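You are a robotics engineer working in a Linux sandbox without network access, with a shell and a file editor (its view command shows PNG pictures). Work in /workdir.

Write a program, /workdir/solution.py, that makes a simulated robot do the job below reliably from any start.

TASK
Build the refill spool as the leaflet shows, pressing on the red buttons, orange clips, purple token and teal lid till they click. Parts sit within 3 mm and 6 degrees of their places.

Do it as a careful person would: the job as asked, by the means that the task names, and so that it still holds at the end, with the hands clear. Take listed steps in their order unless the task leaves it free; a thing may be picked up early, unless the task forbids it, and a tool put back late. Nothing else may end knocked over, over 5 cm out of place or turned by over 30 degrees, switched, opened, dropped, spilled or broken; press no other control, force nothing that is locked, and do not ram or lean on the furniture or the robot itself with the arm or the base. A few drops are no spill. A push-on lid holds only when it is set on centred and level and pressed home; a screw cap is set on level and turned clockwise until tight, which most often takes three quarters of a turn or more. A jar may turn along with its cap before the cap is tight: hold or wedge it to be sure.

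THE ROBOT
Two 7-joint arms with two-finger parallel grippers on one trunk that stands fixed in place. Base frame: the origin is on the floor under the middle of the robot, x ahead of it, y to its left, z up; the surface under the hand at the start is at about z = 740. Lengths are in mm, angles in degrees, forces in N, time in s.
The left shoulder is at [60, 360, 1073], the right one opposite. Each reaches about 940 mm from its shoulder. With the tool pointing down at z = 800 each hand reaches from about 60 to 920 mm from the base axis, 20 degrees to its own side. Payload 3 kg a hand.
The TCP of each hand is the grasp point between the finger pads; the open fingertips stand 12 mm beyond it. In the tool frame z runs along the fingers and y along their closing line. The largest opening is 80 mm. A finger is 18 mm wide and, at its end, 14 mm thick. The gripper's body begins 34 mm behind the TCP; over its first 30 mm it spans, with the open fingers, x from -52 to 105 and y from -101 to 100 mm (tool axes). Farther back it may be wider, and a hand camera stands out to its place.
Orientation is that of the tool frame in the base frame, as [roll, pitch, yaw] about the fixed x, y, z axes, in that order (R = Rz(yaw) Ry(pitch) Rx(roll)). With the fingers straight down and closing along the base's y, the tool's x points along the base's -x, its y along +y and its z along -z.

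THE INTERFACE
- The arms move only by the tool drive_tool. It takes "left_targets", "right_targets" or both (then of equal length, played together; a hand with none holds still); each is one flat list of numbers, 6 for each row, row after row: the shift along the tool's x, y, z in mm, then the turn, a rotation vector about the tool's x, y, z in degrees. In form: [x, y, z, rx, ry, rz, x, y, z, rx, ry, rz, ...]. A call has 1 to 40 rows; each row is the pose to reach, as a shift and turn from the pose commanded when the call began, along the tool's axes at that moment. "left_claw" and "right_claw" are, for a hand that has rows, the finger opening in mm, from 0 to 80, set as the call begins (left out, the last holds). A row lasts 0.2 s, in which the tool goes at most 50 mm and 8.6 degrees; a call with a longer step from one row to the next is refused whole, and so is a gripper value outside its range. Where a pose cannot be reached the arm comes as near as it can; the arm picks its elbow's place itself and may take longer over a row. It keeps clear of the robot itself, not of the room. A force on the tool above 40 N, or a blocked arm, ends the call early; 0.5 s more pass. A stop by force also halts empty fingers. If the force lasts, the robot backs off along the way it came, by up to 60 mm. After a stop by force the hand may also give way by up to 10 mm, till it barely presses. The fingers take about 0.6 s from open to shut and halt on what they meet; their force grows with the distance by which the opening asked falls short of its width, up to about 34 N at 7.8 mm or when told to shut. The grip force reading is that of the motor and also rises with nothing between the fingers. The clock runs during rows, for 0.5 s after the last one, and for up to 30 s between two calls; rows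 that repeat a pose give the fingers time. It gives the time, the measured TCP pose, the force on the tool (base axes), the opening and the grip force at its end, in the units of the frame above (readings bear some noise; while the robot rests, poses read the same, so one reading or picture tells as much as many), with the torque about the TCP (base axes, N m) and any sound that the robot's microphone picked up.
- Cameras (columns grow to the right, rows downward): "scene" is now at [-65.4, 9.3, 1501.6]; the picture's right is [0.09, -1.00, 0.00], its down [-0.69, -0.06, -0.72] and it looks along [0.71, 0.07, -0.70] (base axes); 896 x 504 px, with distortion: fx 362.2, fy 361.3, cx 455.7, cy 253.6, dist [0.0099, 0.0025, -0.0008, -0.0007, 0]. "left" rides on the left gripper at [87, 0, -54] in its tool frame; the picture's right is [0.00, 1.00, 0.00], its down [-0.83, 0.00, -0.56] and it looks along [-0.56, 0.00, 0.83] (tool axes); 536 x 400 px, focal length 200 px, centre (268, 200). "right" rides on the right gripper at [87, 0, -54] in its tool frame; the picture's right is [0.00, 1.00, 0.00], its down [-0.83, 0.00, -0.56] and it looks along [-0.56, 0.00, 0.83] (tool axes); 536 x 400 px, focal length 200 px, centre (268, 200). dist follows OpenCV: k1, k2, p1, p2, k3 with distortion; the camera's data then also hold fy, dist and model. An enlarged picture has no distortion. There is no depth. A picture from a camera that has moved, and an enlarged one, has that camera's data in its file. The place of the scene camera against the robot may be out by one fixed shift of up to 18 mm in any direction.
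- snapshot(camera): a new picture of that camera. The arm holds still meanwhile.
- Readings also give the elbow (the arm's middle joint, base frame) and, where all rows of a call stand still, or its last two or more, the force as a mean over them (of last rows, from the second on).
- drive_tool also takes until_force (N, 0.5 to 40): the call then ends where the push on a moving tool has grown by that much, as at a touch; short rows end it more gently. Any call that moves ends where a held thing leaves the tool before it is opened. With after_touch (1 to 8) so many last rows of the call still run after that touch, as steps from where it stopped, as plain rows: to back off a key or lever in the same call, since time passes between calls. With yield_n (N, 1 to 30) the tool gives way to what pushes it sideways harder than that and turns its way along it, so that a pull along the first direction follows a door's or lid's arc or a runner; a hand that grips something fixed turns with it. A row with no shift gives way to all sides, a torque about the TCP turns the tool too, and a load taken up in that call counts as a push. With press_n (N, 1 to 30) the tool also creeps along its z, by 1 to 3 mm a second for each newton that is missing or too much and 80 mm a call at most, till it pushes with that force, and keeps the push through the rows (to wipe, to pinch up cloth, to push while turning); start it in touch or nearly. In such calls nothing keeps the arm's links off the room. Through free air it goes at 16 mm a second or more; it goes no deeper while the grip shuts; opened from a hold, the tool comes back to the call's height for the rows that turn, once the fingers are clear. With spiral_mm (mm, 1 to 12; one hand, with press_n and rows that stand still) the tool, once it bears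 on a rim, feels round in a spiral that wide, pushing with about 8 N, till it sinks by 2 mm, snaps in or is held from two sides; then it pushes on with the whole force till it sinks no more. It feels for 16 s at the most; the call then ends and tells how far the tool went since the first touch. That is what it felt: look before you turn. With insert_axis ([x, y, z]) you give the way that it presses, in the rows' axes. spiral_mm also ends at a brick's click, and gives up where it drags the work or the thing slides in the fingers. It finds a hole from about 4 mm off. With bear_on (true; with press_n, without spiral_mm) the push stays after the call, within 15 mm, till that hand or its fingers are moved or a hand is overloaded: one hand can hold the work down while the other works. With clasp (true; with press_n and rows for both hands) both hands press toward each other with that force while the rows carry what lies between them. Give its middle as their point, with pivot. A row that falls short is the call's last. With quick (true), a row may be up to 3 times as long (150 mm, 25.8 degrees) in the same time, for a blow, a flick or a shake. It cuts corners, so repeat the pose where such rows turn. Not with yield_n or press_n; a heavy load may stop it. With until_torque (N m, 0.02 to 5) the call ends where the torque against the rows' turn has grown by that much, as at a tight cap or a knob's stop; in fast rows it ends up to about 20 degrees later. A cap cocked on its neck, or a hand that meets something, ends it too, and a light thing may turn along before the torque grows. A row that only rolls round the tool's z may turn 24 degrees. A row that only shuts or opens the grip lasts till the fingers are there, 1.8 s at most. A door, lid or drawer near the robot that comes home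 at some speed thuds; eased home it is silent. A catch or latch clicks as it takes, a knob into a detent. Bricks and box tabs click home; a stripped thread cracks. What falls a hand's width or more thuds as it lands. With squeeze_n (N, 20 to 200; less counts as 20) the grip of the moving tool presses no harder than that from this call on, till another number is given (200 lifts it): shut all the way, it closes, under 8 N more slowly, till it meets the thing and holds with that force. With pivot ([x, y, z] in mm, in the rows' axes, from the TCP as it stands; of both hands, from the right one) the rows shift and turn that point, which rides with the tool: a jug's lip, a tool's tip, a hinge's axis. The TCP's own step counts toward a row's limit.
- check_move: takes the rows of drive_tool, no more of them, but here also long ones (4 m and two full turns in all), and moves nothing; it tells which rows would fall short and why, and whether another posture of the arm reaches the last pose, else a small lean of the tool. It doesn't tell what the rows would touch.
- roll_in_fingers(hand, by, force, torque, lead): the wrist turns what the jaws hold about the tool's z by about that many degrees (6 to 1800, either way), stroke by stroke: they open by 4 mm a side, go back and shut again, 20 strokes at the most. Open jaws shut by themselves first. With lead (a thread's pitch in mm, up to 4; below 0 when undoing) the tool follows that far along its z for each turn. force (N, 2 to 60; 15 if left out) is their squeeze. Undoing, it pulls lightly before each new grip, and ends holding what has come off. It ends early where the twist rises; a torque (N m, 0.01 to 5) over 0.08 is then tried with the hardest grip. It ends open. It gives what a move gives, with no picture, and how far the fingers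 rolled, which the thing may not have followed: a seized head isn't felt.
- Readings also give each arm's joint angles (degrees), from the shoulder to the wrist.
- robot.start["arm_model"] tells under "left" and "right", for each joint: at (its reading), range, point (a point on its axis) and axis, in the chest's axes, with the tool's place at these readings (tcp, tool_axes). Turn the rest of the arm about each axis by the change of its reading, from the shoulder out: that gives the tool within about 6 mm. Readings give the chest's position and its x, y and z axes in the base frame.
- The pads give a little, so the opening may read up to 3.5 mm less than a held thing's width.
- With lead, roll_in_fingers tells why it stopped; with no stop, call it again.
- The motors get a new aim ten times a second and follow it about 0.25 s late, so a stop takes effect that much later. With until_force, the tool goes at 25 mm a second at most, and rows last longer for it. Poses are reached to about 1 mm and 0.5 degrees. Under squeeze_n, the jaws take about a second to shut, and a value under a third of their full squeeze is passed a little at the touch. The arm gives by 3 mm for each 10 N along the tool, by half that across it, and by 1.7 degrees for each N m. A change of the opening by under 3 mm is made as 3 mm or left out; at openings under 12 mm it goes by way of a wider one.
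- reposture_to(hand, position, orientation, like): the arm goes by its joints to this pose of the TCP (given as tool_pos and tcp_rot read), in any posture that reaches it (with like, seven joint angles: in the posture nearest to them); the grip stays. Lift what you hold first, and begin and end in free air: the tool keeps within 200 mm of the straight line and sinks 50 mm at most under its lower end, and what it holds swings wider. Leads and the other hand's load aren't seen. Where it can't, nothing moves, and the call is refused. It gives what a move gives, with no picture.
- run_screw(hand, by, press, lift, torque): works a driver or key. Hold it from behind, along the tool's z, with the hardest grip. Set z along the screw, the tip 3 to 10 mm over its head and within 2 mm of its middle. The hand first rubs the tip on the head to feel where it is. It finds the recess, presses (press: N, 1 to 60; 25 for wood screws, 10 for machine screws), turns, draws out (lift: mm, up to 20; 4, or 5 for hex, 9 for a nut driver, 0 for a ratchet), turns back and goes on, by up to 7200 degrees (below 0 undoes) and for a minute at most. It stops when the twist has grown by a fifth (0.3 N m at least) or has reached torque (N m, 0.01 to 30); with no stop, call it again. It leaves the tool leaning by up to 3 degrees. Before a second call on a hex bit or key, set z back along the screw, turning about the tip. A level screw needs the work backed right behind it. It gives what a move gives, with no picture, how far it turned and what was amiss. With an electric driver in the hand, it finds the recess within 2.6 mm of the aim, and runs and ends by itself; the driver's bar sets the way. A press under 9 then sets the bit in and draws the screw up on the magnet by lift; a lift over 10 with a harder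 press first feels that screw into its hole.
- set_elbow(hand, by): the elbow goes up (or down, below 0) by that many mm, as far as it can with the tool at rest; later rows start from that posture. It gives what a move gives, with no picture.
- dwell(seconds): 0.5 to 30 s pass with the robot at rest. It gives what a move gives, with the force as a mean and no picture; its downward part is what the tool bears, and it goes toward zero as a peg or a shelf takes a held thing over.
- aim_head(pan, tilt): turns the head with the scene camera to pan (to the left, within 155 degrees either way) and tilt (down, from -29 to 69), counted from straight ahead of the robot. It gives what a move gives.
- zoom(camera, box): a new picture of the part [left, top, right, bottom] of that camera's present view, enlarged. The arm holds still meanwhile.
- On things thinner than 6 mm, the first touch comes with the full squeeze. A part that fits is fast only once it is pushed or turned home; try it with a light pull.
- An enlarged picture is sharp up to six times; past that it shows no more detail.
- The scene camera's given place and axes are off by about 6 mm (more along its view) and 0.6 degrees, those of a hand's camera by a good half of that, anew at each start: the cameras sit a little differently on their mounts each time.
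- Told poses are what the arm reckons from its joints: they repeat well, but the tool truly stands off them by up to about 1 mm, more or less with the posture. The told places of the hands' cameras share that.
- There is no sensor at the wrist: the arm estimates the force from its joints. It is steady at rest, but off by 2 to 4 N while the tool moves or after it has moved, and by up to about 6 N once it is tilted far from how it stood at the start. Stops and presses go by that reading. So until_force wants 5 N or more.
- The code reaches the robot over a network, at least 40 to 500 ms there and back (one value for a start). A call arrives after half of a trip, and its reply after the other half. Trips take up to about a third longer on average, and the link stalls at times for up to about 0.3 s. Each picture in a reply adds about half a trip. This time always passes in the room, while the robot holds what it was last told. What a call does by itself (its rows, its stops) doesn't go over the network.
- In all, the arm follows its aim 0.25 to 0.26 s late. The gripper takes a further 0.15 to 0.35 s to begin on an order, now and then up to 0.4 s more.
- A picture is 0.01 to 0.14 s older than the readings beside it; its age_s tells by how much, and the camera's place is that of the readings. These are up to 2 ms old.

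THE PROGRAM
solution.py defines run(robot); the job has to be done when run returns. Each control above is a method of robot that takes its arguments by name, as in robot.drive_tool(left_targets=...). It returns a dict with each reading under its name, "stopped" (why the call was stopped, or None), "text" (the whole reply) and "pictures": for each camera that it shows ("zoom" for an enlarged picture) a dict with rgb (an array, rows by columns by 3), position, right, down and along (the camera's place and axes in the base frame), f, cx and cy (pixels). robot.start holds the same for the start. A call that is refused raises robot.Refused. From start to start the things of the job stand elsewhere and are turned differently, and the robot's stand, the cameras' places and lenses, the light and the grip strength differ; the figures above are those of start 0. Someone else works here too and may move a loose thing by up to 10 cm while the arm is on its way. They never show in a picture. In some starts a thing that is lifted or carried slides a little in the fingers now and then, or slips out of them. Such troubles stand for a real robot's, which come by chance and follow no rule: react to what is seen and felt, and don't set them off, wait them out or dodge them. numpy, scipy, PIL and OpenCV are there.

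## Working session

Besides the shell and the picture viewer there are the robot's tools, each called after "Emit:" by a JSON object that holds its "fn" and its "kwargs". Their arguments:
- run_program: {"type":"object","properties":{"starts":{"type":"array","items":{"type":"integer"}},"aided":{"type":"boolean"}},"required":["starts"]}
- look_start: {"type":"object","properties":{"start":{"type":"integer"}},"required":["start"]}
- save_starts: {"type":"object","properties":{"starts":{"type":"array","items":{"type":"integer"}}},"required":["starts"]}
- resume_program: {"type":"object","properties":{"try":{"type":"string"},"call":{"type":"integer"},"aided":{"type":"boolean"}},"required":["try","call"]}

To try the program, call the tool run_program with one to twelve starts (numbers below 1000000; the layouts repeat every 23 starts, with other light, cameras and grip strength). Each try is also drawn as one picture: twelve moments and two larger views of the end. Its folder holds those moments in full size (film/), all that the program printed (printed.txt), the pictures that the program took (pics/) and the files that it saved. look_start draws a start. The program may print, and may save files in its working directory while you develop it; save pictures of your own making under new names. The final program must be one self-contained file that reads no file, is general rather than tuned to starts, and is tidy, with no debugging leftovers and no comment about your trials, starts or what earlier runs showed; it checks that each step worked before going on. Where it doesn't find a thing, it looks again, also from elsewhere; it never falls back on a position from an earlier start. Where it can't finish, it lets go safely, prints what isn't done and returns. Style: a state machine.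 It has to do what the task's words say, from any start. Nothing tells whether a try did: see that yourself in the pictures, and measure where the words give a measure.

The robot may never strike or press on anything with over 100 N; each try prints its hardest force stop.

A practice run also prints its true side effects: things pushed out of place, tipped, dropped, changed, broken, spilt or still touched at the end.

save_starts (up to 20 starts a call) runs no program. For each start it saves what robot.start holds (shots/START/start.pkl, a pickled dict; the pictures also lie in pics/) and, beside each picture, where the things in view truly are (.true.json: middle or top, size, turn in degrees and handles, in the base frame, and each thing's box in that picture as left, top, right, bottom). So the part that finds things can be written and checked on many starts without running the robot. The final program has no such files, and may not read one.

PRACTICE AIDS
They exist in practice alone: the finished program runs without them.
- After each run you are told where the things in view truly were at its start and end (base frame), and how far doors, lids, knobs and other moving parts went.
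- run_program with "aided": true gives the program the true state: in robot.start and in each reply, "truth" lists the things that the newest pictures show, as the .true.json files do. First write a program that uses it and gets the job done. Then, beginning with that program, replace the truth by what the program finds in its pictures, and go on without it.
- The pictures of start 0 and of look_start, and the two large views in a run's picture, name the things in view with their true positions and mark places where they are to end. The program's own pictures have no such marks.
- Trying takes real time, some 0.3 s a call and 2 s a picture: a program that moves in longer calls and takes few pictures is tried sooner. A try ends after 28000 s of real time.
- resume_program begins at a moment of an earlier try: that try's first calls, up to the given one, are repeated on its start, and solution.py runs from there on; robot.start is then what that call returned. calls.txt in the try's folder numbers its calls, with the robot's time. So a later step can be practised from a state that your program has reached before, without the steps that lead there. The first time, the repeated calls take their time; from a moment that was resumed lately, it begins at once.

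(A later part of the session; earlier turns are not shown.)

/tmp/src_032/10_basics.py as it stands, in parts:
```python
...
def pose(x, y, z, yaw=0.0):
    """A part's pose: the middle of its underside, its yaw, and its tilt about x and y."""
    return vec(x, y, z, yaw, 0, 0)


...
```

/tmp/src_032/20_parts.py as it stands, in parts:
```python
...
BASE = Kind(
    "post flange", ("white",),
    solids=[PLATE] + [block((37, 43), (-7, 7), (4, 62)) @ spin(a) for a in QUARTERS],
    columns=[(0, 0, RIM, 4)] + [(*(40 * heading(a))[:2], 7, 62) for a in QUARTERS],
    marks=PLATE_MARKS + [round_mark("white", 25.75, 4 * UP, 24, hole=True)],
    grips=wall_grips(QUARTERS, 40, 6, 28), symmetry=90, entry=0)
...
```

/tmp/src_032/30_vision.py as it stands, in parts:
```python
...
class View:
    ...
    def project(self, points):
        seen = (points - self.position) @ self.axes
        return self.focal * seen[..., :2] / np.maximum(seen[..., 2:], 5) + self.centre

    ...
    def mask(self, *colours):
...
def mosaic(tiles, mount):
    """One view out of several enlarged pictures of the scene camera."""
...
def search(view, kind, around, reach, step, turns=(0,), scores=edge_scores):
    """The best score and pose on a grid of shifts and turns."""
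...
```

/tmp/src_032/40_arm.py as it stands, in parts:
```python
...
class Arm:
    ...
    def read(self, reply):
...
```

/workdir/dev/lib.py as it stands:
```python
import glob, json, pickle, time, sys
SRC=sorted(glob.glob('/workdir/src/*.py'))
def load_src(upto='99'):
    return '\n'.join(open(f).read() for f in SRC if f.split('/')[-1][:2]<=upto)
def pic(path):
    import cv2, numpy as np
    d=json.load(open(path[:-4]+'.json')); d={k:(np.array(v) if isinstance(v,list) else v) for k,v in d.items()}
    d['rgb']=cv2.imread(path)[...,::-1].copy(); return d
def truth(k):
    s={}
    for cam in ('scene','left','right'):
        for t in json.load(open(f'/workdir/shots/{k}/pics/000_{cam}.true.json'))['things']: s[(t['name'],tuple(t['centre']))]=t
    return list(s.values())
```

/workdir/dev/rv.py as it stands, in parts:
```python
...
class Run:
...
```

Emit:
{"fn": "run_program", "kwargs": {"starts": [99,100,101,102,103,115,116,117,118,119,120,121]}}

```text
start 99: the program ran to its end; ended at 180 s after 202 calls; force stops 0; side effects: none; picture: runs/032_start99/film.png
truly, at the start (base frame, mm): post flange middle [822.0, 107.0, 771.0], turned -95.0 degrees; hub stave middle [649.0, 184.0, 763.0], turned -97.0 degrees; hub stave middle [669.0, 254.0, 763.0], turned -109.0 degrees; hub stave middle [613.0, 360.0, 763.0], turned -77.0 degrees; hub stave middle [627.0, 434.0, 763.0], turned -61.0 degrees; refill coil middle [811.0, 330.0, 762.0], turned -108.0 degrees; collar flange middle [829.0, -122.0, 748.0], turned -96.0 degrees; drier sleeve middle [773.0, 510.0, 771.0], turned -80.0 degrees; silica gel cartridge middle [852.0, 509.0, 766.0], turned -106.0 degrees; lock button middle [613.0, 92.0, 746.0], turned -70.0 degrees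; lock button middle [584.0, 13.0, 746.0], turned -59.0 degrees; lock button middle [635.0, 25.0, 746.0], turned -55.0 degrees; lock button middle [697.0, -111.0, 746.0], turned -94.0 degrees; vented lid middle [873.0, -300.0, 746.0], turned -88.0 degrees; strand clip middle [698.0, -255.0, 746.0], turned -52.0 degrees; strand clip middle [661.0, -162.0, 746.0], turned -54.0 degrees
truly, at the end (base frame, mm): post flange middle [822.0, 107.0, 771.0], turned -95.0 degrees; hub stave middle [649.0, 184.0, 763.0], turned -97.0 degrees; hub stave middle [669.0, 254.0, 763.0], turned -109.0 degrees; hub stave middle [613.0, 360.0, 763.0], turned -77.0 degrees; hub stave middle [627.0, 434.0, 763.0], turned -61.0 degrees; refill coil middle [811.0, 330.0, 762.0], turned -108.0 degrees; collar flange middle [829.0, -122.0, 748.0], turned -96.0 degrees; drier sleeve middle [773.0, 510.0, 771.0], turned -80.0 degrees; silica gel cartridge middle [852.0, 509.0, 766.0], turned -106.0 degrees; lock button middle [613.0, 92.0, 746.0], turned -70.0 degrees; lock button middle [584.0, 13.0, 746.0], turned -59.0 degrees; lock button middle [635.0, 25.0, 746.0], turned -55.0 degrees; lock button middle [697.0, -111.0, 746.0], turned -94.0 degrees; vented lid middle [873.0, -300.0, 746.0], turned -88.0 degrees; strand clip middle [698.0, -255.0, 746.0], turned -52.0 degrees; strand clip middle [661.0, -162.0, 746.0], turned -54.0 degrees
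n sight
Setback: the two flanges are not both in sight
Setback: the two flanges are not both in sight
Setback: the two flanges are not both in sight
Setback: the two flanges are not both in sight
Setback: the two flanges are not both in sight
Setback: the two flanges are not both in sight
Setback: the two flanges are not both in sight
Setback: the two flanges are not both in sight
Setback: the two flanges are not both in sight
Setback: the two flanges are not both in sight
Setback: the two flanges are not both in sight
Setback: the two flanges are not both in sight
Setback: the two flanges are not both in sight
Setback: the two flanges are not both in sight
Setback: the two flanges are not both in sight
Setback: the two flanges are not both in sight
Setback: the two flanges are not both in sight
Setback: the two flanges are not both in sight
Setback: the two flanges are not both in sight
Setback: the two flanges are not both in sight
Setback: the two flanges are not both in sight
Setback: the two flanges are not both in sight
Setback: the two flanges are not both in sight
Setback: the two flanges are not both in sight
Setback: the two flanges are not both in sight
Setback: the two flanges are not both in sight
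Setback: the two flanges are not both in sight
Setback: the two flanges are not both in sight
Setback: the two flanges are not both in sight
Setback: the two flanges are not both in sight
Setback: the two flanges are not both in sight
Setback: the two flanges are not both in sight
Setback: the two flanges are not both in sight
Setback: the two flanges are not both in sight
Setback: the two flanges are not both in sight
Setback: the two flanges are not both in sight
Setback: the two flanges are not both in sight
Setback: the two flanges are not both in sight
Setback: the two flanges are not both in sight
Setback: the two flanges are not both in sight
Setback: the two flanges are not both in sight
Setback: the two flanges are not both in sight
Setback: the two flanges are not both in sight
Setback: the two flanges are not both in sight
Setback: the two flanges are not both in sight
Setback: the two flanges are not both in sight
Setback: the two flanges are not both in sight
Setback: the two flanges are not both in sight
Not done: hub stave, hub stave, hub stave, hub stave, refill coil, collar flange, lock button, lock button, lock button, lock button, drier sleeve, silica gel cartridge, vented lid, purple token, strand clip, strand clip
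fitted 0 of 16

start 100: the program ran to its end; ended at 903 s after 573 calls; force stops 0; side effects: none; picture: runs/032_start100/film.png
truly, at the start (base frame, mm): post flange middle [761.0, 106.0, 771.0], turned -80.0 degrees; hub stave middle [608.0, 235.0, 763.0], turned -90.0 degrees; hub stave middle [669.0, 311.0, 763.0], turned -68.0 degrees; hub stave middle [681.0, 244.0, 763.0], turned -99.0 degrees; hub stave middle [667.0, 438.0, 763.0], turned -96.0 degrees; refill coil middle [837.0, 330.0, 762.0], turned -115.0 degrees; collar flange middle [781.0, -112.0, 748.0], turned -96.0 degrees; drier sleeve middle [749.0, 513.0, 771.0], turned -71.0 degrees; silica gel cartridge middle [864.0, 482.0, 766.0], turned -119.0 degrees; lock button middle [629.0, 110.0, 746.0], turned -59.0 degrees; lock button middle [604.0, 34.0, 746.0], turned -57.0 degrees; lock button middle [606.0, -57.0, 746.0], turned -95.0 degrees; lock button middle [649.0, -127.0, 746.0], turned -93.0 degrees; vented lid middle [821.0, -299.0, 746.0], turned -66.0 degrees; strand clip middle [610.0, -196.0, 746.0], turned -107.0 degrees; strand clip middle [604.0, -283.0, 746.0], turned -114.0 degrees
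truly, at the end (base frame, mm): post flange middle [710.0, 61.0, 771.0], turned -63.0 degrees; hub stave middle [694.0, 95.0, 767.0], turned 116.0 degrees; hub stave middle [743.0, 78.0, 767.0], turned 27.0 degrees; hub stave middle [727.0, 28.0, 767.0], turned -64.0 degrees; hub stave middle [677.0, 45.0, 767.0], turned -154.0 degrees; refill coil middle [710.0, 61.0, 766.0], turned -154.0 degrees; collar flange middle [709.0, 62.0, 798.0], turned -63.0 degrees; drier sleeve middle [709.0, 62.0, 785.0], turned -74.0 degrees; silica gel cartridge middle [710.0, 61.0, 785.0], turned -123.0 degrees; lock button middle [746.0, 79.0, 801.0], turned -138.0 degrees; lock button middle [692.0, 97.0, 801.0], turned -46.0 degrees; lock button middle [728.0, 26.0, 801.0], turned -54.0 degrees; lock button middle [674.0, 44.0, 801.0], turned -96.0 degrees; vented lid middle [709.0, 62.0, 819.0], turned -63.0 degrees; strand clip middle [742.0, -3.0, 801.0], turned -64.0 degrees; strand clip middle [676.0, 127.0, 801.0], turned -63.0 degrees
fitted 16 of 16

start 101: the program ran to its end; ended at 1019 s after 591 calls; force stops 0; side effects: none; picture: runs/032_start101/film.png
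truly, at the start (base frame, mm): post flange middle [775.0, 109.0, 771.0], turned -102.0 degrees; hub stave middle [604.0, 246.0, 763.0], turned -100.0 degrees; hub stave middle [602.0, 296.0, 763.0], turned -90.0 degrees; hub stave middle [630.0, 369.0, 763.0], turned -76.0 degrees; hub stave middle [612.0, 444.0, 763.0], turned -67.0 degrees; refill coil middle [780.0, 332.0, 762.0], turned -111.0 degrees; collar flange middle [826.0, -150.0, 748.0], turned -89.0 degrees; drier sleeve middle [700.0, 492.0, 771.0], turned -69.0 degrees; silica gel cartridge middle [924.0, 394.0, 766.0], turned -108.0 degrees; lock button middle [598.0, 175.0, 746.0], turned -101.0 degrees; lock button middle [656.0, -90.0, 746.0], turned -69.0 degrees; lock button middle [610.0, -52.0, 746.0], turned -125.0 degrees; lock button middle [617.0, -98.0, 746.0], turned -118.0 degrees; vented lid middle [735.0, -338.0, 746.0], turned -96.0 degrees; strand clip middle [595.0, -167.0, 746.0], turned -111.0 degrees; strand clip middle [643.0, -229.0, 746.0], turned -74.0 degrees
truly, at the end (base frame, mm): post flange middle [710.0, 48.0, 771.0], turned -70.0 degrees; hub stave middle [698.0, 83.0, 767.0], turned 110.0 degrees; hub stave middle [745.0, 61.0, 767.0], turned 20.0 degrees; hub stave middle [675.0, 35.0, 767.0], turned -161.0 degrees; hub stave middle [723.0, 13.0, 767.0], turned -70.0 degrees; refill coil middle [709.0, 48.0, 766.0], turned -71.0 degrees; collar flange middle [711.0, 48.0, 798.0], turned -70.0 degrees; drier sleeve middle [711.0, 48.0, 785.0], turned -64.0 degrees; silica gel cartridge middle [711.0, 48.0, 784.0], turned -103.0 degrees; lock button middle [724.0, 10.0, 801.0], turned -97.0 degrees; lock button middle [697.0, 85.0, 801.0], turned -64.0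 degrees; lock button middle [748.0, 61.0, 801.0], turned -120.0 degrees; lock button middle [673.0, 34.0, 801.0], turned -145.0 degrees; vented lid middle [711.0, 48.0, 819.0], turned -69.0 degrees; strand clip middle [686.0, 116.0, 801.0], turned -70.0 degrees; strand clip middle [736.0, -21.0, 801.0], turned -70.0 degrees
Setback: the hub stave has slid in the fingers
Setback: the refill coil has been moved
fitted 16 of 16

start 102: the program ran to its end; ended at 1024 s after 608 calls; force stops 0; side effects: none; picture: runs/032_start102/film.png
truly, at the start (base frame, mm): post flange middle [783.0, 130.0, 771.0], turned -92.0 degrees; hub stave middle [614.0, 172.0, 763.0], turned -89.0 degrees; hub stave middle [627.0, 303.0, 763.0], turned -102.0 degrees; hub stave middle [721.0, 439.0, 763.0], turned -95.0 degrees; hub stave middle [656.0, 372.0, 763.0], turned -60.0 degrees; refill coil middle [847.0, 348.0, 762.0], turned -89.0 degrees; collar flange middle [762.0, -127.0, 748.0], turned -106.0 degrees; drier sleeve middle [735.0, 525.0, 771.0], turned -96.0 degrees; silica gel cartridge middle [825.0, 471.0, 766.0], turned -105.0 degrees; lock button middle [598.0, 132.0, 746.0], turned -74.0 degrees; lock button middle [622.0, 3.0, 746.0], turned -111.0 degrees; lock button middle [624.0, 46.0, 746.0], turned -105.0 degrees; lock button middle [603.0, -139.0, 746.0], turned -54.0 degrees; vented lid middle [903.0, -303.0, 746.0], turned -88.0 degrees; strand clip middle [595.0, -199.0, 746.0], turned -74.0 degrees; strand clip middle [763.0, -301.0, 746.0], turned -59.0 degrees
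truly, at the end (base frame, mm): post flange middle [712.0, 60.0, 771.0], turned -59.0 degrees; hub stave middle [693.0, 91.0, 767.0], turned 120.0 degrees; hub stave middle [681.0, 41.0, 767.0], turned -149.0 degrees; hub stave middle [744.0, 79.0, 767.0], turned 31.0 degrees; hub stave middle [732.0, 29.0, 767.0], turned -59.0 degrees; refill coil middle [712.0, 59.0, 766.0], turned -58.0 degrees; collar flange middle [713.0, 60.0, 798.0], turned -59.0 degrees; drier sleeve middle [714.0, 60.0, 785.0], turned -109.0 degrees; silica gel cartridge middle [715.0, 61.0, 786.0], turned -103.0 degrees; lock button middle [733.0, 26.0, 801.0], turned -72.0 degrees; lock button middle [746.0, 81.0, 801.0], turned -155.0 degrees; lock button middle [678.0, 39.0, 801.0], turned -134.0 degrees; lock button middle [692.0, 94.0, 801.0], turned -51.0 degrees; vented lid middle [714.0, 60.0, 819.0], turned -59.0 degrees; strand clip middle [675.0, 122.0, 801.0], turned -58.0 degrees; strand clip middle [751.0, -3.0, 801.0], turned -59.0 degrees
Setback: a part has slipped out of the left hand
fitted 16 of 16

start 103: the program ran to its end; ended at 927 s after 573 calls; force stops 0; side effects: none; picture: runs/032_start103/film.png
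truly, at the start (base frame, mm): post flange middle [764.0, 91.0, 771.0], turned -112.0 degrees; hub stave middle [614.0, 254.0, 763.0], turned -112.0 degrees; hub stave middle [596.0, 313.0, 763.0], turned -84.0 degrees; hub stave middle [722.0, 444.0, 763.0], turned -88.0 degrees; hub stave middle [649.0, 361.0, 763.0], turned -93.0 degrees; refill coil middle [787.0, 329.0, 762.0], turned -96.0 degrees; collar flange middle [803.0, -145.0, 748.0], turned -85.0 degrees; drier sleeve middle [731.0, 508.0, 771.0], turned -117.0 degrees; silica gel cartridge middle [936.0, 501.0, 766.0], turned -117.0 degrees; lock button middle [593.0, 132.0, 746.0], turned -97.0 degrees; lock button middle [591.0, 72.0, 746.0], turned -68.0 degrees; lock button middle [595.0, -11.0, 746.0], turned -115.0 degrees; lock button middle [621.0, -144.0, 746.0], turned -120.0 degrees; vented lid middle [896.0, -327.0, 746.0], turned -70.0 degrees; strand clip middle [586.0, -228.0, 746.0], turned -115.0 degrees; strand clip middle [673.0, -199.0, 746.0], turned -113.0 degrees
truly, at the end (base frame, mm): post flange middle [705.0, 28.0, 771.0], turned -81.0 degrees; hub stave middle [669.0, 22.0, 767.0], turned -173.0 degrees; hub stave middle [711.0, -9.0, 767.0], turned -82.0 degrees; hub stave middle [741.0, 33.0, 767.0], turned 9.0 degrees; hub stave middle [699.0, 64.0, 767.0], turned 99.0 degrees; refill coil middle [704.0, 27.0, 766.0], turned -80.0 degrees; collar flange middle [706.0, 27.0, 798.0], turned -81.0 degrees; drier sleeve middle [707.0, 27.0, 785.0], turned -122.0 degrees; silica gel cartridge middle [707.0, 27.0, 784.0], turned -122.0 degrees; lock button middle [711.0, -12.0, 801.0], turned -103.0 degrees; lock button middle [745.0, 34.0, 801.0], turned -28.0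 degrees; lock button middle [666.0, 21.0, 801.0], turned -121.0 degrees; lock button middle [699.0, 67.0, 801.0], turned -125.0 degrees; vented lid middle [707.0, 27.0, 819.0], turned -81.0 degrees; strand clip middle [694.0, 99.0, 801.0], turned -80.0 degrees; strand clip middle [717.0, -45.0, 801.0], turned -82.0 degrees
Setback: a part has slipped out of the right hand
fitted 16 of 16

start 115: the program ran to its end; ended at 938 s after 591 calls; force stops 1, the hardest at 40 N; side effects: none; picture: runs/032_start115/film.png
truly, at the start (base frame, mm): post flange middle [796.0, 93.0, 771.0], turned -66.0 degrees; hub stave middle [725.0, 250.0, 763.0], turned -71.0 degrees; hub stave middle [658.0, 315.0, 763.0], turned -89.0 degrees; hub stave middle [637.0, 256.0, 763.0], turned -97.0 degrees; hub stave middle [689.0, 406.0, 763.0], turned -74.0 degrees; refill coil middle [877.0, 329.0, 762.0], turned -92.0 degrees; collar flange middle [768.0, -144.0, 748.0], turned -79.0 degrees; drier sleeve middle [697.0, 506.0, 771.0], turned -104.0 degrees; silica gel cartridge middle [753.0, 347.0, 766.0], turned -80.0 degrees; lock button middle [629.0, 82.0, 746.0], turned -85.0 degrees; lock button middle [582.0, 109.0, 746.0], turned -96.0 degrees; lock button middle [621.0, -56.0, 746.0], turned -130.0 degrees; lock button middle [639.0, 2.0, 746.0], turned -60.0 degrees; vented lid middle [910.0, -300.0, 746.0], turned -74.0 degrees; strand clip middle [603.0, -215.0, 746.0], turned -81.0 degrees; strand clip middle [608.0, -255.0, 746.0], turned -99.0 degrees
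truly, at the end (base frame, mm): post flange middle [709.0, 61.0, 771.0], turned -65.0 degrees; hub stave middle [743.0, 77.0, 767.0], turned 25.0 degrees; hub stave middle [725.0, 28.0, 767.0], turned -66.0 degrees; hub stave middle [676.0, 46.0, 767.0], turned -155.0 degrees; hub stave middle [694.0, 95.0, 767.0], turned 114.0 degrees; refill coil middle [709.0, 61.0, 766.0], turned -66.0 degrees; collar flange middle [709.0, 62.0, 798.0], turned -65.0 degrees; drier sleeve middle [710.0, 62.0, 785.0], turned -109.0 degrees; silica gel cartridge middle [710.0, 62.0, 784.0], turned -85.0 degrees; lock button middle [726.0, 25.0, 801.0], turned -91.0 degrees; lock button middle [745.0, 78.0, 801.0], turned -43.0 degrees; lock button middle [692.0, 98.0, 801.0], turned -105.0 degrees; lock button middle [673.0, 44.0, 801.0], turned -79.0 degrees; vented lid middle [710.0, 62.0, 819.0], turned -65.0 degrees; strand clip middle [740.0, -4.0, 801.0], turned -66.0 degrees; strand clip middle [678.0, 128.0, 801.0], turned -65.0 degrees
Setback: the collar flange has been moved
fitted 16 of 16

start 116: the program ran to its end; ended at 1279 s after 586 calls; force stops 0; side effects: none; picture: runs/032_start116/film.png
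truly, at the start (base frame, mm): post flange middle [791.0, 96.0, 771.0], turned -91.0 degrees; hub stave middle [629.0, 231.0, 763.0], turned -67.0 degrees; hub stave middle [636.0, 292.0, 763.0], turned -69.0 degrees; hub stave middle [631.0, 348.0, 763.0], turned -70.0 degrees; hub stave middle [675.0, 477.0, 763.0], turned -73.0 degrees; refill coil middle [790.0, 310.0, 762.0], turned -59.0 degrees; collar flange middle [783.0, -117.0, 748.0], turned -86.0 degrees; drier sleeve middle [801.0, 485.0, 771.0], turned -72.0 degrees; silica gel cartridge middle [895.0, 516.0, 766.0], turned -95.0 degrees; lock button middle [669.0, 48.0, 746.0], turned -83.0 degrees; lock button middle [656.0, -79.0, 746.0], turned -118.0 degrees; lock button middle [609.0, -79.0, 746.0], turned -89.0 degrees; lock button middle [653.0, -41.0, 746.0], turned -56.0 degrees; vented lid middle [922.0, -306.0, 746.0], turned -92.0 degrees; strand clip middle [695.0, -254.0, 746.0], turned -84.0 degrees; strand clip middle [615.0, -163.0, 746.0], turned -76.0 degrees
truly, at the end (base frame, mm): post flange middle [695.0, 91.0, 771.0], turned -57.0 degrees; hub stave middle [726.0, 111.0, 767.0], turned 34.0 degrees; hub stave middle [674.0, 121.0, 767.0], turned 124.0 degrees; hub stave middle [715.0, 59.0, 767.0], turned -57.0 degrees; hub stave middle [664.0, 70.0, 767.0], turned -146.0 degrees; refill coil middle [696.0, 90.0, 766.0], turned -58.0 degrees; collar flange middle [696.0, 91.0, 798.0], turned -56.0 degrees; drier sleeve middle [696.0, 91.0, 785.0], turned -68.0 degrees; silica gel cartridge middle [820.0, 385.0, 766.0], turned -93.0 degrees; lock button middle [717.0, 57.0, 801.0], turned -155.0 degrees; lock button middle [673.0, 124.0, 801.0], turned -97.0 degrees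; lock button middle [662.0, 68.0, 801.0], turned -100.0 degrees; lock button middle [728.0, 113.0, 801.0], turned -68.0 degrees; vented lid middle [922.0, -306.0, 746.0], turned -92.0 degrees; strand clip middle [695.0, -254.0, 746.0], turned -84.0 degrees; strand clip middle [615.0, -163.0, 746.0], turned -76.0 degrees
Setback: the hub stave has slid in the fingers
Setback: a part has slipped out of the left hand
The silica gel cartridge is nowhere to be seen.
Not done: silica gel cartridge, vented lid, purple token, strand clip, strand clip
fitted 11 of 16

start 117: the program ran to its end; ended at 900 s after 578 calls; force stops 0; side effects: none; picture: runs/032_start117/film.png
truly, at the start (base frame, mm): post flange middle [800.0, 81.0, 771.0], turned -78.0 degrees; hub stave middle [608.0, 161.0, 763.0], turned -78.0 degrees; hub stave middle [632.0, 287.0, 763.0], turned -78.0 degrees; hub stave middle [617.0, 350.0, 763.0], turned -89.0 degrees; hub stave middle [611.0, 438.0, 763.0], turned -60.0 degrees; refill coil middle [773.0, 307.0, 762.0], turned -81.0 degrees; collar flange middle [805.0, -141.0, 748.0], turned -95.0 degrees; drier sleeve middle [727.0, 508.0, 771.0], turned -118.0 degrees; silica gel cartridge middle [821.0, 482.0, 766.0], turned -103.0 degrees; lock button middle [661.0, 75.0, 746.0], turned -114.0 degrees; lock button middle [654.0, -55.0, 746.0], turned -66.0 degrees; lock button middle [671.0, -101.0, 746.0], turned -61.0 degrees; lock button middle [592.0, -55.0, 746.0], turned -75.0 degrees; vented lid middle [815.0, -312.0, 746.0], turned -58.0 degrees; strand clip middle [714.0, -266.0, 746.0], turned -126.0 degrees; strand clip middle [603.0, -248.0, 746.0], turned -93.0 degrees
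truly, at the end (base frame, mm): post flange middle [724.0, 41.0, 771.0], turned -63.0 degrees; hub stave middle [757.0, 57.0, 767.0], turned 27.0 degrees; hub stave middle [708.0, 74.0, 767.0], turned 115.0 degrees; hub stave middle [692.0, 24.0, 767.0], turned -153.0 degrees; hub stave middle [741.0, 8.0, 767.0], turned -63.0 degrees; refill coil middle [724.0, 40.0, 766.0], turned -63.0 degrees; collar flange middle [724.0, 41.0, 798.0], turned -64.0 degrees; drier sleeve middle [724.0, 41.0, 785.0], turned -121.0 degrees; silica gel cartridge middle [725.0, 41.0, 784.0], turned -110.0 degrees; lock button middle [706.0, 77.0, 801.0], turned -132.0 degrees; lock button middle [760.0, 59.0, 801.0], turned -85.0 degrees; lock button middle [742.0, 5.0, 801.0], turned -19.0 degrees; lock button middle [688.0, 23.0, 801.0], turned -93.0 degrees; vented lid middle [724.0, 41.0, 819.0], turned -64.0 degrees; strand clip middle [692.0, 106.0, 801.0], turned -62.0 degrees; strand clip middle [756.0, -25.0, 801.0], turned -65.0 degrees
Setback: a part has slipped out of the right hand
fitted 16 of 16

start 118: the program ran to its end; ended at 906 s after 581 calls; force stops 0; side effects: none; picture: runs/032_start118/film.png
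truly, at the start (base frame, mm): post flange middle [793.0, 67.0, 771.0], turned -86.0 degrees; hub stave middle [666.0, 225.0, 763.0], turned -91.0 degrees; hub stave middle [713.0, 349.0, 763.0], turned -54.0 degrees; hub stave middle [602.0, 372.0, 763.0], turned -101.0 degrees; hub stave middle [678.0, 439.0, 763.0], turned -104.0 degrees; refill coil middle [849.0, 291.0, 762.0], turned -85.0 degrees; collar flange middle [819.0, -141.0, 748.0], turned -88.0 degrees; drier sleeve middle [802.0, 517.0, 771.0], turned -68.0 degrees; lock button middle [600.0, 136.0, 746.0], turned -82.0 degrees; lock button middle [590.0, -28.0, 746.0], turned -92.0 degrees; lock button middle [677.0, -163.0, 746.0], turned -116.0 degrees; lock button middle [623.0, -45.0, 746.0], turned -61.0 degrees; vented lid middle [923.0, -296.0, 746.0], turned -88.0 degrees; strand clip middle [701.0, -270.0, 746.0], turned -99.0 degrees; strand clip middle [658.0, -287.0, 746.0], turned -82.0 degrees; colour token middle [757.0, -300.0, 745.0], turned -59.0 degrees
truly, at the end (base frame, mm): post flange middle [731.0, 47.0, 771.0], turned -58.0 degrees; hub stave middle [750.0, 16.0, 767.0], turned -58.0 degrees; hub stave middle [763.0, 66.0, 767.0], turned 32.0 degrees; hub stave middle [712.0, 79.0, 767.0], turned 122.0 degrees; hub stave middle [699.0, 28.0, 767.0], turned -148.0 degrees; refill coil middle [731.0, 46.0, 766.0], turned -57.0 degrees; collar flange middle [731.0, 48.0, 798.0], turned -58.0 degrees; drier sleeve middle [730.0, 49.0, 785.0], turned -68.0 degrees; lock button middle [710.0, 81.0, 801.0], turned -81.0 degrees; lock button middle [752.0, 13.0, 801.0], turned -150.0 degrees; lock button middle [697.0, 26.0, 801.0], turned -115.0 degrees; lock button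 middle [765.0, 68.0, 801.0], turned -154.0 degrees; vented lid middle [730.0, 49.0, 819.0], turned -58.0 degrees; strand clip middle [692.0, 110.0, 801.0], turned -58.0 degrees; strand clip middle [769.0, -14.0, 801.0], turned -58.0 degrees; colour token middle [671.0, 11.0, 800.0], turned -57.0 degrees
Setback: the lock button has been moved
fitted 16 of 16

start 119: the program ran to its end; ended at 1038 s after 571 calls; force stops 0; side effects: none; picture: runs/032_start119/film.png
truly, at the start (base frame, mm): post flange middle [794.0, 88.0, 771.0], turned -99.0 degrees; hub stave middle [646.0, 186.0, 763.0], turned -69.0 degrees; hub stave middle [625.0, 258.0, 763.0], turned -75.0 degrees; hub stave middle [653.0, 336.0, 763.0], turned -103.0 degrees; hub stave middle [674.0, 477.0, 763.0], turned -115.0 degrees; refill coil middle [859.0, 292.0, 762.0], turned -87.0 degrees; collar flange middle [782.0, -138.0, 748.0], turned -102.0 degrees; drier sleeve middle [758.0, 440.0, 771.0], turned -126.0 degrees; silica gel cartridge middle [868.0, 522.0, 766.0], turned -94.0 degrees; lock button middle [631.0, 65.0, 746.0], turned -85.0 degrees; lock button middle [643.0, 2.0, 746.0], turned -83.0 degrees; lock button middle [649.0, -141.0, 746.0], turned -66.0 degrees; lock button middle [605.0, -59.0, 746.0], turned -78.0 degrees; vented lid middle [796.0, -343.0, 746.0], turned -60.0 degrees; strand clip middle [705.0, -275.0, 746.0], turned -113.0 degrees; strand clip middle [661.0, -299.0, 746.0], turned -60.0 degrees
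truly, at the end (base frame, mm): post flange middle [705.0, 45.0, 771.0], turned -68.0 degrees; hub stave middle [692.0, 79.0, 767.0], turned 111.0 degrees; hub stave middle [739.0, 58.0, 767.0], turned 21.0 degrees; hub stave middle [719.0, 11.0, 767.0], turned -68.0 degrees; hub stave middle [671.0, 31.0, 767.0], turned -158.0 degrees; refill coil middle [704.0, 44.0, 766.0], turned -68.0 degrees; collar flange middle [704.0, 45.0, 798.0], turned -69.0 degrees; drier sleeve middle [705.0, 45.0, 785.0], turned -122.0 degrees; lock button middle [742.0, 59.0, 801.0], turned -34.0 degrees; lock button middle [720.0, 7.0, 801.0], turned -76.0 degrees; lock button middle [668.0, 30.0, 801.0], turned -74.0 degrees; lock button middle [690.0, 82.0, 801.0], turned -41.0 degrees; vented lid middle [705.0, 45.0, 819.0], turned -69.0 degrees; strand clip middle [731.0, -23.0, 801.0], turned -69.0 degrees; strand clip middle [678.0, 113.0, 801.0], turned -67.0 degrees; colour token middle [639.0, 20.0, 800.0], turned -109.0 degrees
fitted 16 of 16

start 120: the program ran to its end; ended at 919 s after 575 calls; force stops 0; side effects: none; picture: runs/032_start120/film.png
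truly, at the start (base frame, mm): post flange middle [787.0, 117.0, 771.0], turned -99.0 degrees; hub stave middle [617.0, 247.0, 763.0], turned -93.0 degrees; hub stave middle [638.0, 173.0, 763.0], turned -63.0 degrees; hub stave middle [613.0, 332.0, 763.0], turned -71.0 degrees; hub stave middle [647.0, 480.0, 763.0], turned -100.0 degrees; refill coil middle [805.0, 324.0, 762.0], turned -79.0 degrees; collar flange middle [786.0, -151.0, 748.0], turned -93.0 degrees; drier sleeve middle [755.0, 485.0, 771.0], turned -61.0 degrees; silica gel cartridge middle [858.0, 524.0, 766.0], turned -90.0 degrees; lock button middle [650.0, -20.0, 746.0], turned -89.0 degrees; lock button middle [721.0, -33.0, 746.0], turned -66.0 degrees; lock button middle [659.0, 37.0, 746.0], turned -111.0 degrees; lock button middle [588.0, -154.0, 746.0], turned -57.0 degrees; vented lid middle [932.0, -249.0, 746.0], turned -88.0 degrees; strand clip middle [665.0, -144.0, 746.0], turned -81.0 degrees; strand clip middle [629.0, -281.0, 746.0], turned -58.0 degrees
truly, at the end (base frame, mm): post flange middle [710.0, 88.0, 771.0], turned -99.0 degrees; hub stave middle [673.0, 94.0, 767.0], turned 171.0 degrees; hub stave middle [717.0, 124.0, 767.0], turned 81.0 degrees; hub stave middle [746.0, 82.0, 767.0], turned -10.0 degrees; hub stave middle [704.0, 52.0, 767.0], turned -99.0 degrees; refill coil middle [710.0, 88.0, 766.0], turned -99.0 degrees; collar flange middle [710.0, 88.0, 798.0], turned -99.0 degrees; drier sleeve middle [710.0, 89.0, 785.0], turned -71.0 degrees; silica gel cartridge middle [711.0, 89.0, 784.0], turned -99.0 degrees; lock button middle [671.0, 94.0, 801.0], turned -143.0 degrees; lock button middle [717.0, 127.0, 801.0], turned -105.0 degrees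; lock button middle [750.0, 81.0, 801.0], turned -134.0 degrees; lock button middle [704.0, 48.0, 801.0], turned -66.0 degrees; vented lid middle [710.0, 89.0, 819.0], turned -100.0 degrees; strand clip middle [698.0, 16.0, 801.0], turned -100.0 degrees; strand clip middle [722.0, 160.0, 801.0], turned -98.0 degrees
fitted 16 of 16

start 121: the program ran to its end; ended at 959 s after 618 calls; force stops 0; side effects: none; picture: runs/032_start121/film.png
truly, at the start (base frame, mm): post flange middle [778.0, 82.0, 771.0], turned -90.0 degrees; hub stave middle [622.0, 237.0, 763.0], turned -83.0 degrees; hub stave middle [640.0, 184.0, 763.0], turned -86.0 degrees; hub stave middle [650.0, 310.0, 763.0], turned -78.0 degrees; hub stave middle [641.0, 456.0, 763.0], turned -112.0 degrees; refill coil middle [795.0, 338.0, 762.0], turned -108.0 degrees; collar flange middle [786.0, -138.0, 748.0], turned -104.0 degrees; drier sleeve middle [830.0, 526.0, 771.0], turned -61.0 degrees; silica gel cartridge middle [949.0, 398.0, 766.0], turned -97.0 degrees; lock button middle [628.0, 116.0, 746.0], turned -94.0 degrees; lock button middle [598.0, 20.0, 746.0], turned -74.0 degrees; lock button middle [656.0, 33.0, 746.0], turned -108.0 degrees; lock button middle [644.0, -111.0, 746.0], turned -102.0 degrees; vented lid middle [868.0, -321.0, 746.0], turned -60.0 degrees; strand clip middle [620.0, -160.0, 746.0], turned -88.0 degrees; strand clip middle [605.0, -215.0, 746.0], turned -94.0 degrees
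truly, at the end (base frame, mm): post flange middle [726.0, 47.0, 771.0], turned -59.0 degrees; hub stave middle [746.0, 15.0, 767.0], turned -60.0 degrees; hub stave middle [708.0, 79.0, 767.0], turned 120.0 degrees; hub stave middle [758.0, 66.0, 767.0], turned 31.0 degrees; hub stave middle [695.0, 28.0, 767.0], turned -150.0 degrees; refill coil middle [727.0, 47.0, 766.0], turned -149.0 degrees; collar flange middle [727.0, 46.0, 798.0], turned -60.0 degrees; drier sleeve middle [727.0, 46.0, 785.0], turned -61.0 degrees; silica gel cartridge middle [726.0, 46.0, 784.0], turned -96.0 degrees; lock button middle [747.0, 12.0, 801.0], turned -93.0 degrees; lock button middle [692.0, 26.0, 801.0], turned -73.0 degrees; lock button middle [761.0, 67.0, 801.0], turned 152.0 degrees; lock button middle [706.0, 81.0, 801.0], turned -87.0 degrees; vented lid middle [727.0, 46.0, 819.0], turned -60.0 degrees; strand clip middle [689.0, 109.0, 801.0], turned -58.0 degrees; strand clip middle [764.0, -17.0, 801.0], turned -60.0 degrees
Setback: the lock button has been moved
Setback: a part has slipped out of the left hand
fitted 16 of 16
```

```bash
cd /workdir && python3 - <<'E'
exec(open('dev/rv.py').read())
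R=Run('032_start99')
n=min(R.files); print(n,list(R.files)[:4])
v=mosaic([pic(R.files[n]),pic(R.files[n+1])],np.zeros(6))
im=np.clip(v.rgb,0,255).astype(np.uint8)
m=np.dstack([v.mask('white')*255,v.mask('dark')*255,v.mask('table')*255]).astype(np.uint8)
cv2.imwrite('/tmp/a.png',cv2.resize(np.vstack([im,m]),None,fx=0.75,fy=0.75,interpolation=cv2.INTER_AREA)[...,::-1])
hsv=cv2.cvtColor(v.rgb/255,cv2.COLOR_RGB2HSV)
for p in ((822+60,107,744),(829,-122+55,744),(750,0,740),(700,300,740)):
    u=v.project(np.array(p,float)).astype(int); print(p,v.rgb[u[1],u[0]],hsv[u[1],u[0]])
E
grep -n "search\|SETBACK\|recognise\|leads\|== pick\|plan:" runs/032_start116/log.txt | tail -75 | cut -c1-220
```

```text
3 [3, 4, 7, 8]
(882, 107, 744) [90.07 93.47 97.13] [211.11   0.07   0.38]
(829, -67, 744) [245.05 244.11 240.96] [46.16  0.02  0.96]
(750, 0, 740) [ 96.8  132.93 175.62] [212.5    0.45   0.69]
(700, 300, 740) [ 80.59 115.33 159.48] [213.58   0.49   0.63]
94:  plan: State.PICK lock button [669.91  48.8  740.8    0.  ] right grip(270,0,0) w15 lean 0+0 -> [605.  -15.  740.8   0. ] seat=False cost 0.0 (3.2s)
95:== pick #45 t100 lock button
121:  plan: State.PICK post flange [791.77  96.28 740.8  -90.78] left grip(180,-0,-40) w6 lean 0+0 -> [695.    90.   740.8  -60.78] seat=False cost 0.3 
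122:== pick #61 t142 post flange
147:  plan: State.PICK hub stave [680.   475.72 740.8  285.98] left grip(-90,-1,0) w15 lean 0+0 -> [660.66  70.81 744.8  209.48] seat=True cost 2.7 
148:== pick #76 t174 hub stave
196:  plan: State.PICK hub stave [635.68 347.54 740.8  289.65] left grip(-90,-1,0) w15 lean 0+0 -> [717.75  55.27 744.8  -60.62] seat=True cost 3.9 
197:== pick #100 t224 hub stave
245:  plan: State.PICK hub stave [632.45 229.87 740.8  292.31] left grip(90,-1,0) w15 lean 0+0 -> [733.59 109.48 744.8   29.55] seat=True cost 4.4 
246:== pick #124 t273 hub stave
308:  plan: State.PICK hub stave [640.21 290.54 740.8  290.23] left grip(-90,-1,0) w15 lean 0+0 -> [679.26 124.91 744.8  119.6 ] seat=True cost 4.6 
309:== pick #162 t350 hub stave
335:  SETBACK the hub stave has slid in the fingers
357:  plan: State.PICK hub stave [639.66 288.28 740.8  288.45] left grip(-90,-1,0) w15 lean 0+0 -> [679.26 124.91 744.8  119.6 ] seat=True cost 7.6 
358:== pick #186 t400 hub stave
408:  plan: State.PICK refill coil [792.44 310.53 740.8   30.65] left grip(60,-54,31) w30 lean 0+0 -> [699.92  89.47 744.8   29.18] seat=True cost 2.9 
409:== pick #212 t456 refill coil
456:  plan: State.PICK collar flange [ 782.19 -116.98  740.8   273.23] right grip(315,0,0) w58 lean 0+0 -> [700.26  89.75 790.8  -60.83] seat=True cost 4.2 
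457:== pick #240 t513 collar flange
499:  plan: State.PICK lock button [609.25 -78.29 740.8    0.  ] right grip(225,0,0) w15 lean 0+0 -> [663.09  70.46 794.8  -15.3 ] seat=True cost 3.0 (1.5s)
500:== pick #264 t558 lock button
548:  plan: State.PICK lock button [655.95 -77.7  740.8    0.  ] left grip(105,0,0) w15 lean 0+0 -> [677.79 120.6  794.8   16.6 ] seat=True cost 3.8 
549:== pick #293 t612 lock button
600:  plan: State.PICK lock button [606.12 -14.87 740.8   -0.  ] left grip(195,0,0) w15 lean 0+0 -> [719.81  52.36 794.8  287.08] seat=True cost 6.1 
601:== pick #325 t672 lock button
655:  plan: State.PICK lock button [653.19 -39.71 740.8    0.  ] left grip(225,0,0) w15 lean 0+0 -> [731.59 108.41 794.8  -13.36] seat=True cost 7.5 
656:== pick #360 t740 lock button
705:  plan: State.PICK drier sleeve [805.94 486.97 740.8    0.  ] left grip(150,0,0) w56 lean 0+0 -> [695.4   90.68 754.8    3.64] seat=True cost 2.5 
706:== pick #390 t795 drier sleeve
747:  plan: State.PICK silica gel cartridge [899.04 516.19 740.8    0.  ] left grip(45,0,0) w42 lean 30+0 -> [815.  465.  740.8   0. ] seat=False cost 24.6 
748:== pick #413 t841 silica gel cartridge
776:  plan: State.PICK silica gel cartridge [818.6  466.15 740.8   -0.05] left grip(120,0,0) w14 lean 0+0 -> [696.63  91.18 758.3    3.43] seat=True cost 0.9 
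777:== pick #431 t881 silica gel cartridge
793:  SETBACK a part has slipped out of the left hand
799:== search #444 t906 
805:  leads: [[808.0, 379.0, 761.0]] 
813:  recognise: at [808.33 379.21 760.8 ] -> None (1.1s)
839:  recognise: at [696.63  91.18 784.8 ] -> None 
847:  leads: [[818.0, 403.0, 761.0]] 
857:  recognise: at [818.04 403.33 760.8 ] -> None (1.1s)
858:  leads: [[804.0, 381.0, 761.0]] 
874:  leads: [] 
875:  leads: [] 
876:  leads: [[813.0, 367.0, 761.0]] 
886:  recognise: at [813.13 367.4  760.8 ] -> None (1.2s)
894:  leads: [[822.0, 403.0, 761.0]] 
895:  leads: [[805.0, 379.0, 761.0]] 
903:  leads: [[813.0, 401.0, 761.0]] 
904:  leads: [[807.0, 383.0, 761.0]] 
914:  leads: [] 
915:  leads: [] 
916:  leads: [] 
926:  leads: [[820.0, 402.0, 761.0]] 
927:  leads: [[809.0, 398.0, 761.0]] 
937:  recognise: at [809.28 398.19 760.8 ] -> None (1.1s)
938:  leads: [] 
954:  leads: [] 
955:  leads: [] 
956:  leads: [[800.0, 379.0, 761.0]] 
966:  leads: [[818.0, 401.0, 761.0]] 
967:  leads: [] 
968:  leads: [[805.0, 398.0, 761.0]] 
978:  leads: [] 
979:  leads: [] 
980:  leads: [] 
990:  leads: [] 
991:  leads: [] 
992:  leads: [] 
1002:  leads: [] 
1003:  leads: [] 
1004:  leads: [] 
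1014:  leads: [] 
1015:  leads: [] 
1016:  leads: [] 
```

View /tmp/a.png

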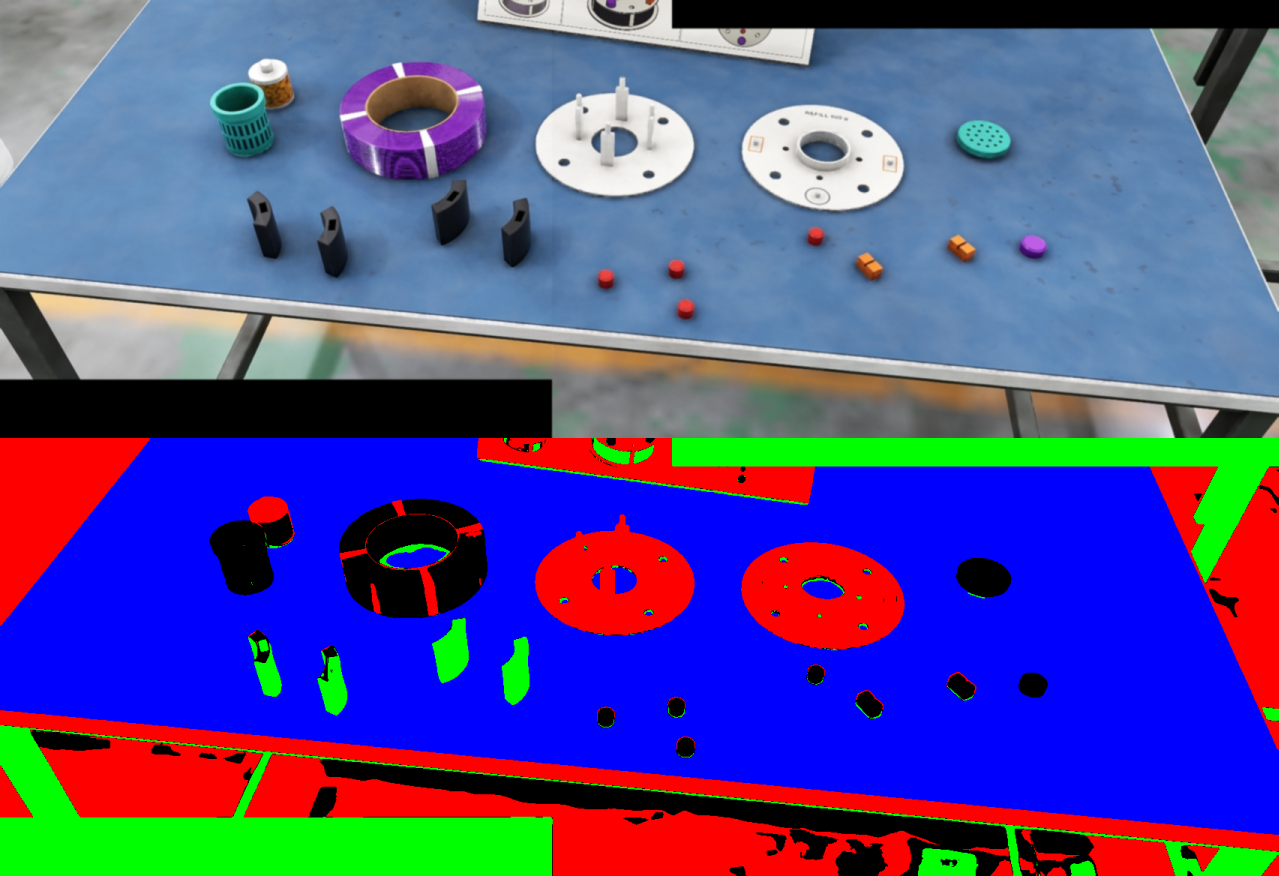

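```bash
cd /workdir && python3 - <<'E'
exec(open('dev/rv.py').read())
def first(d):
    R=Run(d); n=min(R.files)
    return mosaic([pic(R.files[n]),pic(R.files[n+1])],np.zeros(6))
v=first('032_start99')
for x,y in ((822,107),(829,-122)):
    for dz in (-30,-20,-10,0,10,20,30):
        s,at=search(v,BASE,pose(x,y,740+dz),60,3,(0,),patch_scores); print(x,y,dz,round(s,2),at[:3])
import itertools
for d in sorted(glob.glob('runs/02[7-8]_*')+glob.glob('runs/032_*')):
    v=first(d); L=open(d+'/log.txt').read()
    m=re.search(r'calibrate: (\[[^\]]*\]) q([\d.]+) \[array\(\[([^\]]*)\]\), array\(\[([^\]]*)\]',L)
    if not m: continue
    ps=[np.array(m.group(k).split(','),float) for k in (3,4)]
    last=re.findall(r'calibrate: (\[[^\]]*\])',L)[3]
    print(d[5:],[round(search(v,BASE,pose(p[0],p[1],740),45,3,(0,),patch_scores)[0],2) for p in ps],last)
E
```

```text
822 107 -30 0.2 [882. 110. 710.]
822 107 -20 0.39 [876. 110. 720.]
822 107 -10 0.42 [864. 110. 730.]
822 107 0 0.47 [855. 107. 740.]
822 107 10 0.62 [846. 110. 750.]
822 107 20 0.91 [834. 110. 760.]
822 107 30 0.91 [822. 110. 770.]
829 -122 -30 0.21 [ 889. -131.  710.]
829 -122 -20 0.37 [ 883. -125.  720.]
829 -122 -10 0.42 [ 871. -125.  730.]
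829 -122 0 0.47 [ 862. -131.  740.]
829 -122 10 0.52 [ 850. -128.  750.]
829 -122 20 0.82 [ 841. -122.  760.]
829 -122 30 0.86 [ 829. -119.  770.]
027_start69 [np.float64(0.74), np.float64(0.86)] [0.39 3.9  3.5  0.1  0.04 0.08]
027_start70 [np.float64(0.52), np.float64(0.52)] [-0.84  3.11 12.89 -0.68  0.7   0.13]
027_start71 [np.float64(0.86), np.float64(0.84)] [-2.03  8.01  4.76  0.28 -0.27  0.33]
027_start72 [np.float64(0.88), np.float64(0.88)] [-1.19 -2.16  5.05 -0.02 -0.15 -0.55]
027_start73 [np.float64(0.84), np.float64(0.84)] [-0.04  8.89 18.65  0.32 -0.33 -0.35]
027_start74 [np.float64(0.87), np.float64(0.76)] [ 1.3   2.42 -6.8  -0.4  -0.39 -0.07]
027_start75 [np.float64(0.7), np.float64(0.72)] [-7.22 -0.37 15.8  -0.07  0.6   0.34]
027_start76 [np.float64(0.74), np.float64(0.73)] [-24.79 -40.12  48.74  -0.24  -1.15  -1.73]
027_start77 [np.float64(0.64), np.float64(0.72)] [ 5.47  1.14  5.16 -0.5  -0.05 -0.52]
027_start78 [np.float64(0.8), np.float64(0.64)] [ 8.11 10.58 15.27 -0.11 -0.39  0.06]
027_start79 [np.float64(0.96), np.float64(0.88)] [ 5.02  2.14 -8.97 -0.4  -0.54 -0.54]
027_start80 [np.float64(0.77), np.float64(0.81)] [-10.25  -2.28  15.96   0.     0.68  -0.42]
028_start56 [np.float64(0.89), np.float64(0.9)] [ 5.84 12.53  7.69  0.84  0.13 -0.44]
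028_start57 [np.float64(0.88), np.float64(0.79)] [ 4.56 -1.35 -0.4  -0.42  0.12 -0.17]
028_start74 [np.float64(0.87), np.float64(0.76)] [ 3.83  2.39 -7.25 -0.4  -0.52 -0.08]
028_start76 [np.float64(0.74), np.float64(0.73)] [ 5.94  5.99  7.24 -0.13 -0.17 -0.73]
028_start78 [np.float64(0.77), np.float64(0.66)] [12.37  8.74 13.38 -0.21 -0.6  -0.  ]
028_start92 [np.float64(0.76), np.float64(0.86)] [-0.88  5.51  2.51 -0.07  0.05 -0.37]
028_start93 [np.float64(0.77), np.float64(0.74)] [-8.44  1.8   8.13 -0.09 -0.08 -0.13]
028_start94 [np.float64(0.7), np.float64(0.65)] [-5.51  9.21  0.09 -0.37  0.32  0.35]
028_start95 [np.float64(0.77), np.float64(0.69)] [-8.97  6.88 17.49  0.12  0.06  0.05]
028_start96 [np.float64(0.95), np.float64(0.88)] [-12.2   -9.87   3.22  -0.22   0.28   0.47]
028_start97 [np.float64(0.7), np.float64(0.71)] [-2.32 12.54 18.91  0.18 -0.07 -0.39]
028_start98 [np.float64(0.84), np.float64(0.72)] [ 2.28 -2.51 -0.16 -0.42 -0.24  0.59]
032_start100 [np.float64(0.68), np.float64(0.7)] [-1.96  6.89 16.13  0.16 -0.01 -0.05]
032_start101 [np.float64(0.82), np.float64(0.61)] [-1.45 -3.03  8.26 -0.78 -0.79 -0.35]
032_start102 [np.float64(0.84), np.float64(0.79)] [-2.99  4.09 -2.25 -0.13 -0.03 -0.24]
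032_start103 [np.float64(0.49), np.float64(0.57)] [14.72 18.47  3.67 -0.43 -0.16 -0.93]
032_start115 [np.float64(0.71), np.float64(0.77)] [-3.68 11.43  6.53 -0.01  0.4  -0.3 ]
032_start116 [np.float64(0.68), np.float64(0.77)] [-2.3   1.3   5.47 -0.14  0.36 -0.03]
032_start117 [np.float64(0.67), np.float64(0.65)] [-7.15  0.93  8.56 -0.49  0.1   0.53]
032_start118 [np.float64(0.88), np.float64(0.88)] [1.7  1.   9.82 0.3  0.29 0.09]
032_start119 [np.float64(0.93), np.float64(0.88)] [ 4.98  3.32 -3.14  0.25  0.03 -0.63]
032_start120 [np.float64(0.6), np.float64(0.62)] [-1.66  6.85 17.85 -0.24  0.47 -0.05]
032_start121 [np.float64(0.73), np.float64(0.69)] [-7.65  0.39 -8.68 -0.73 -0.29  0.19]
```

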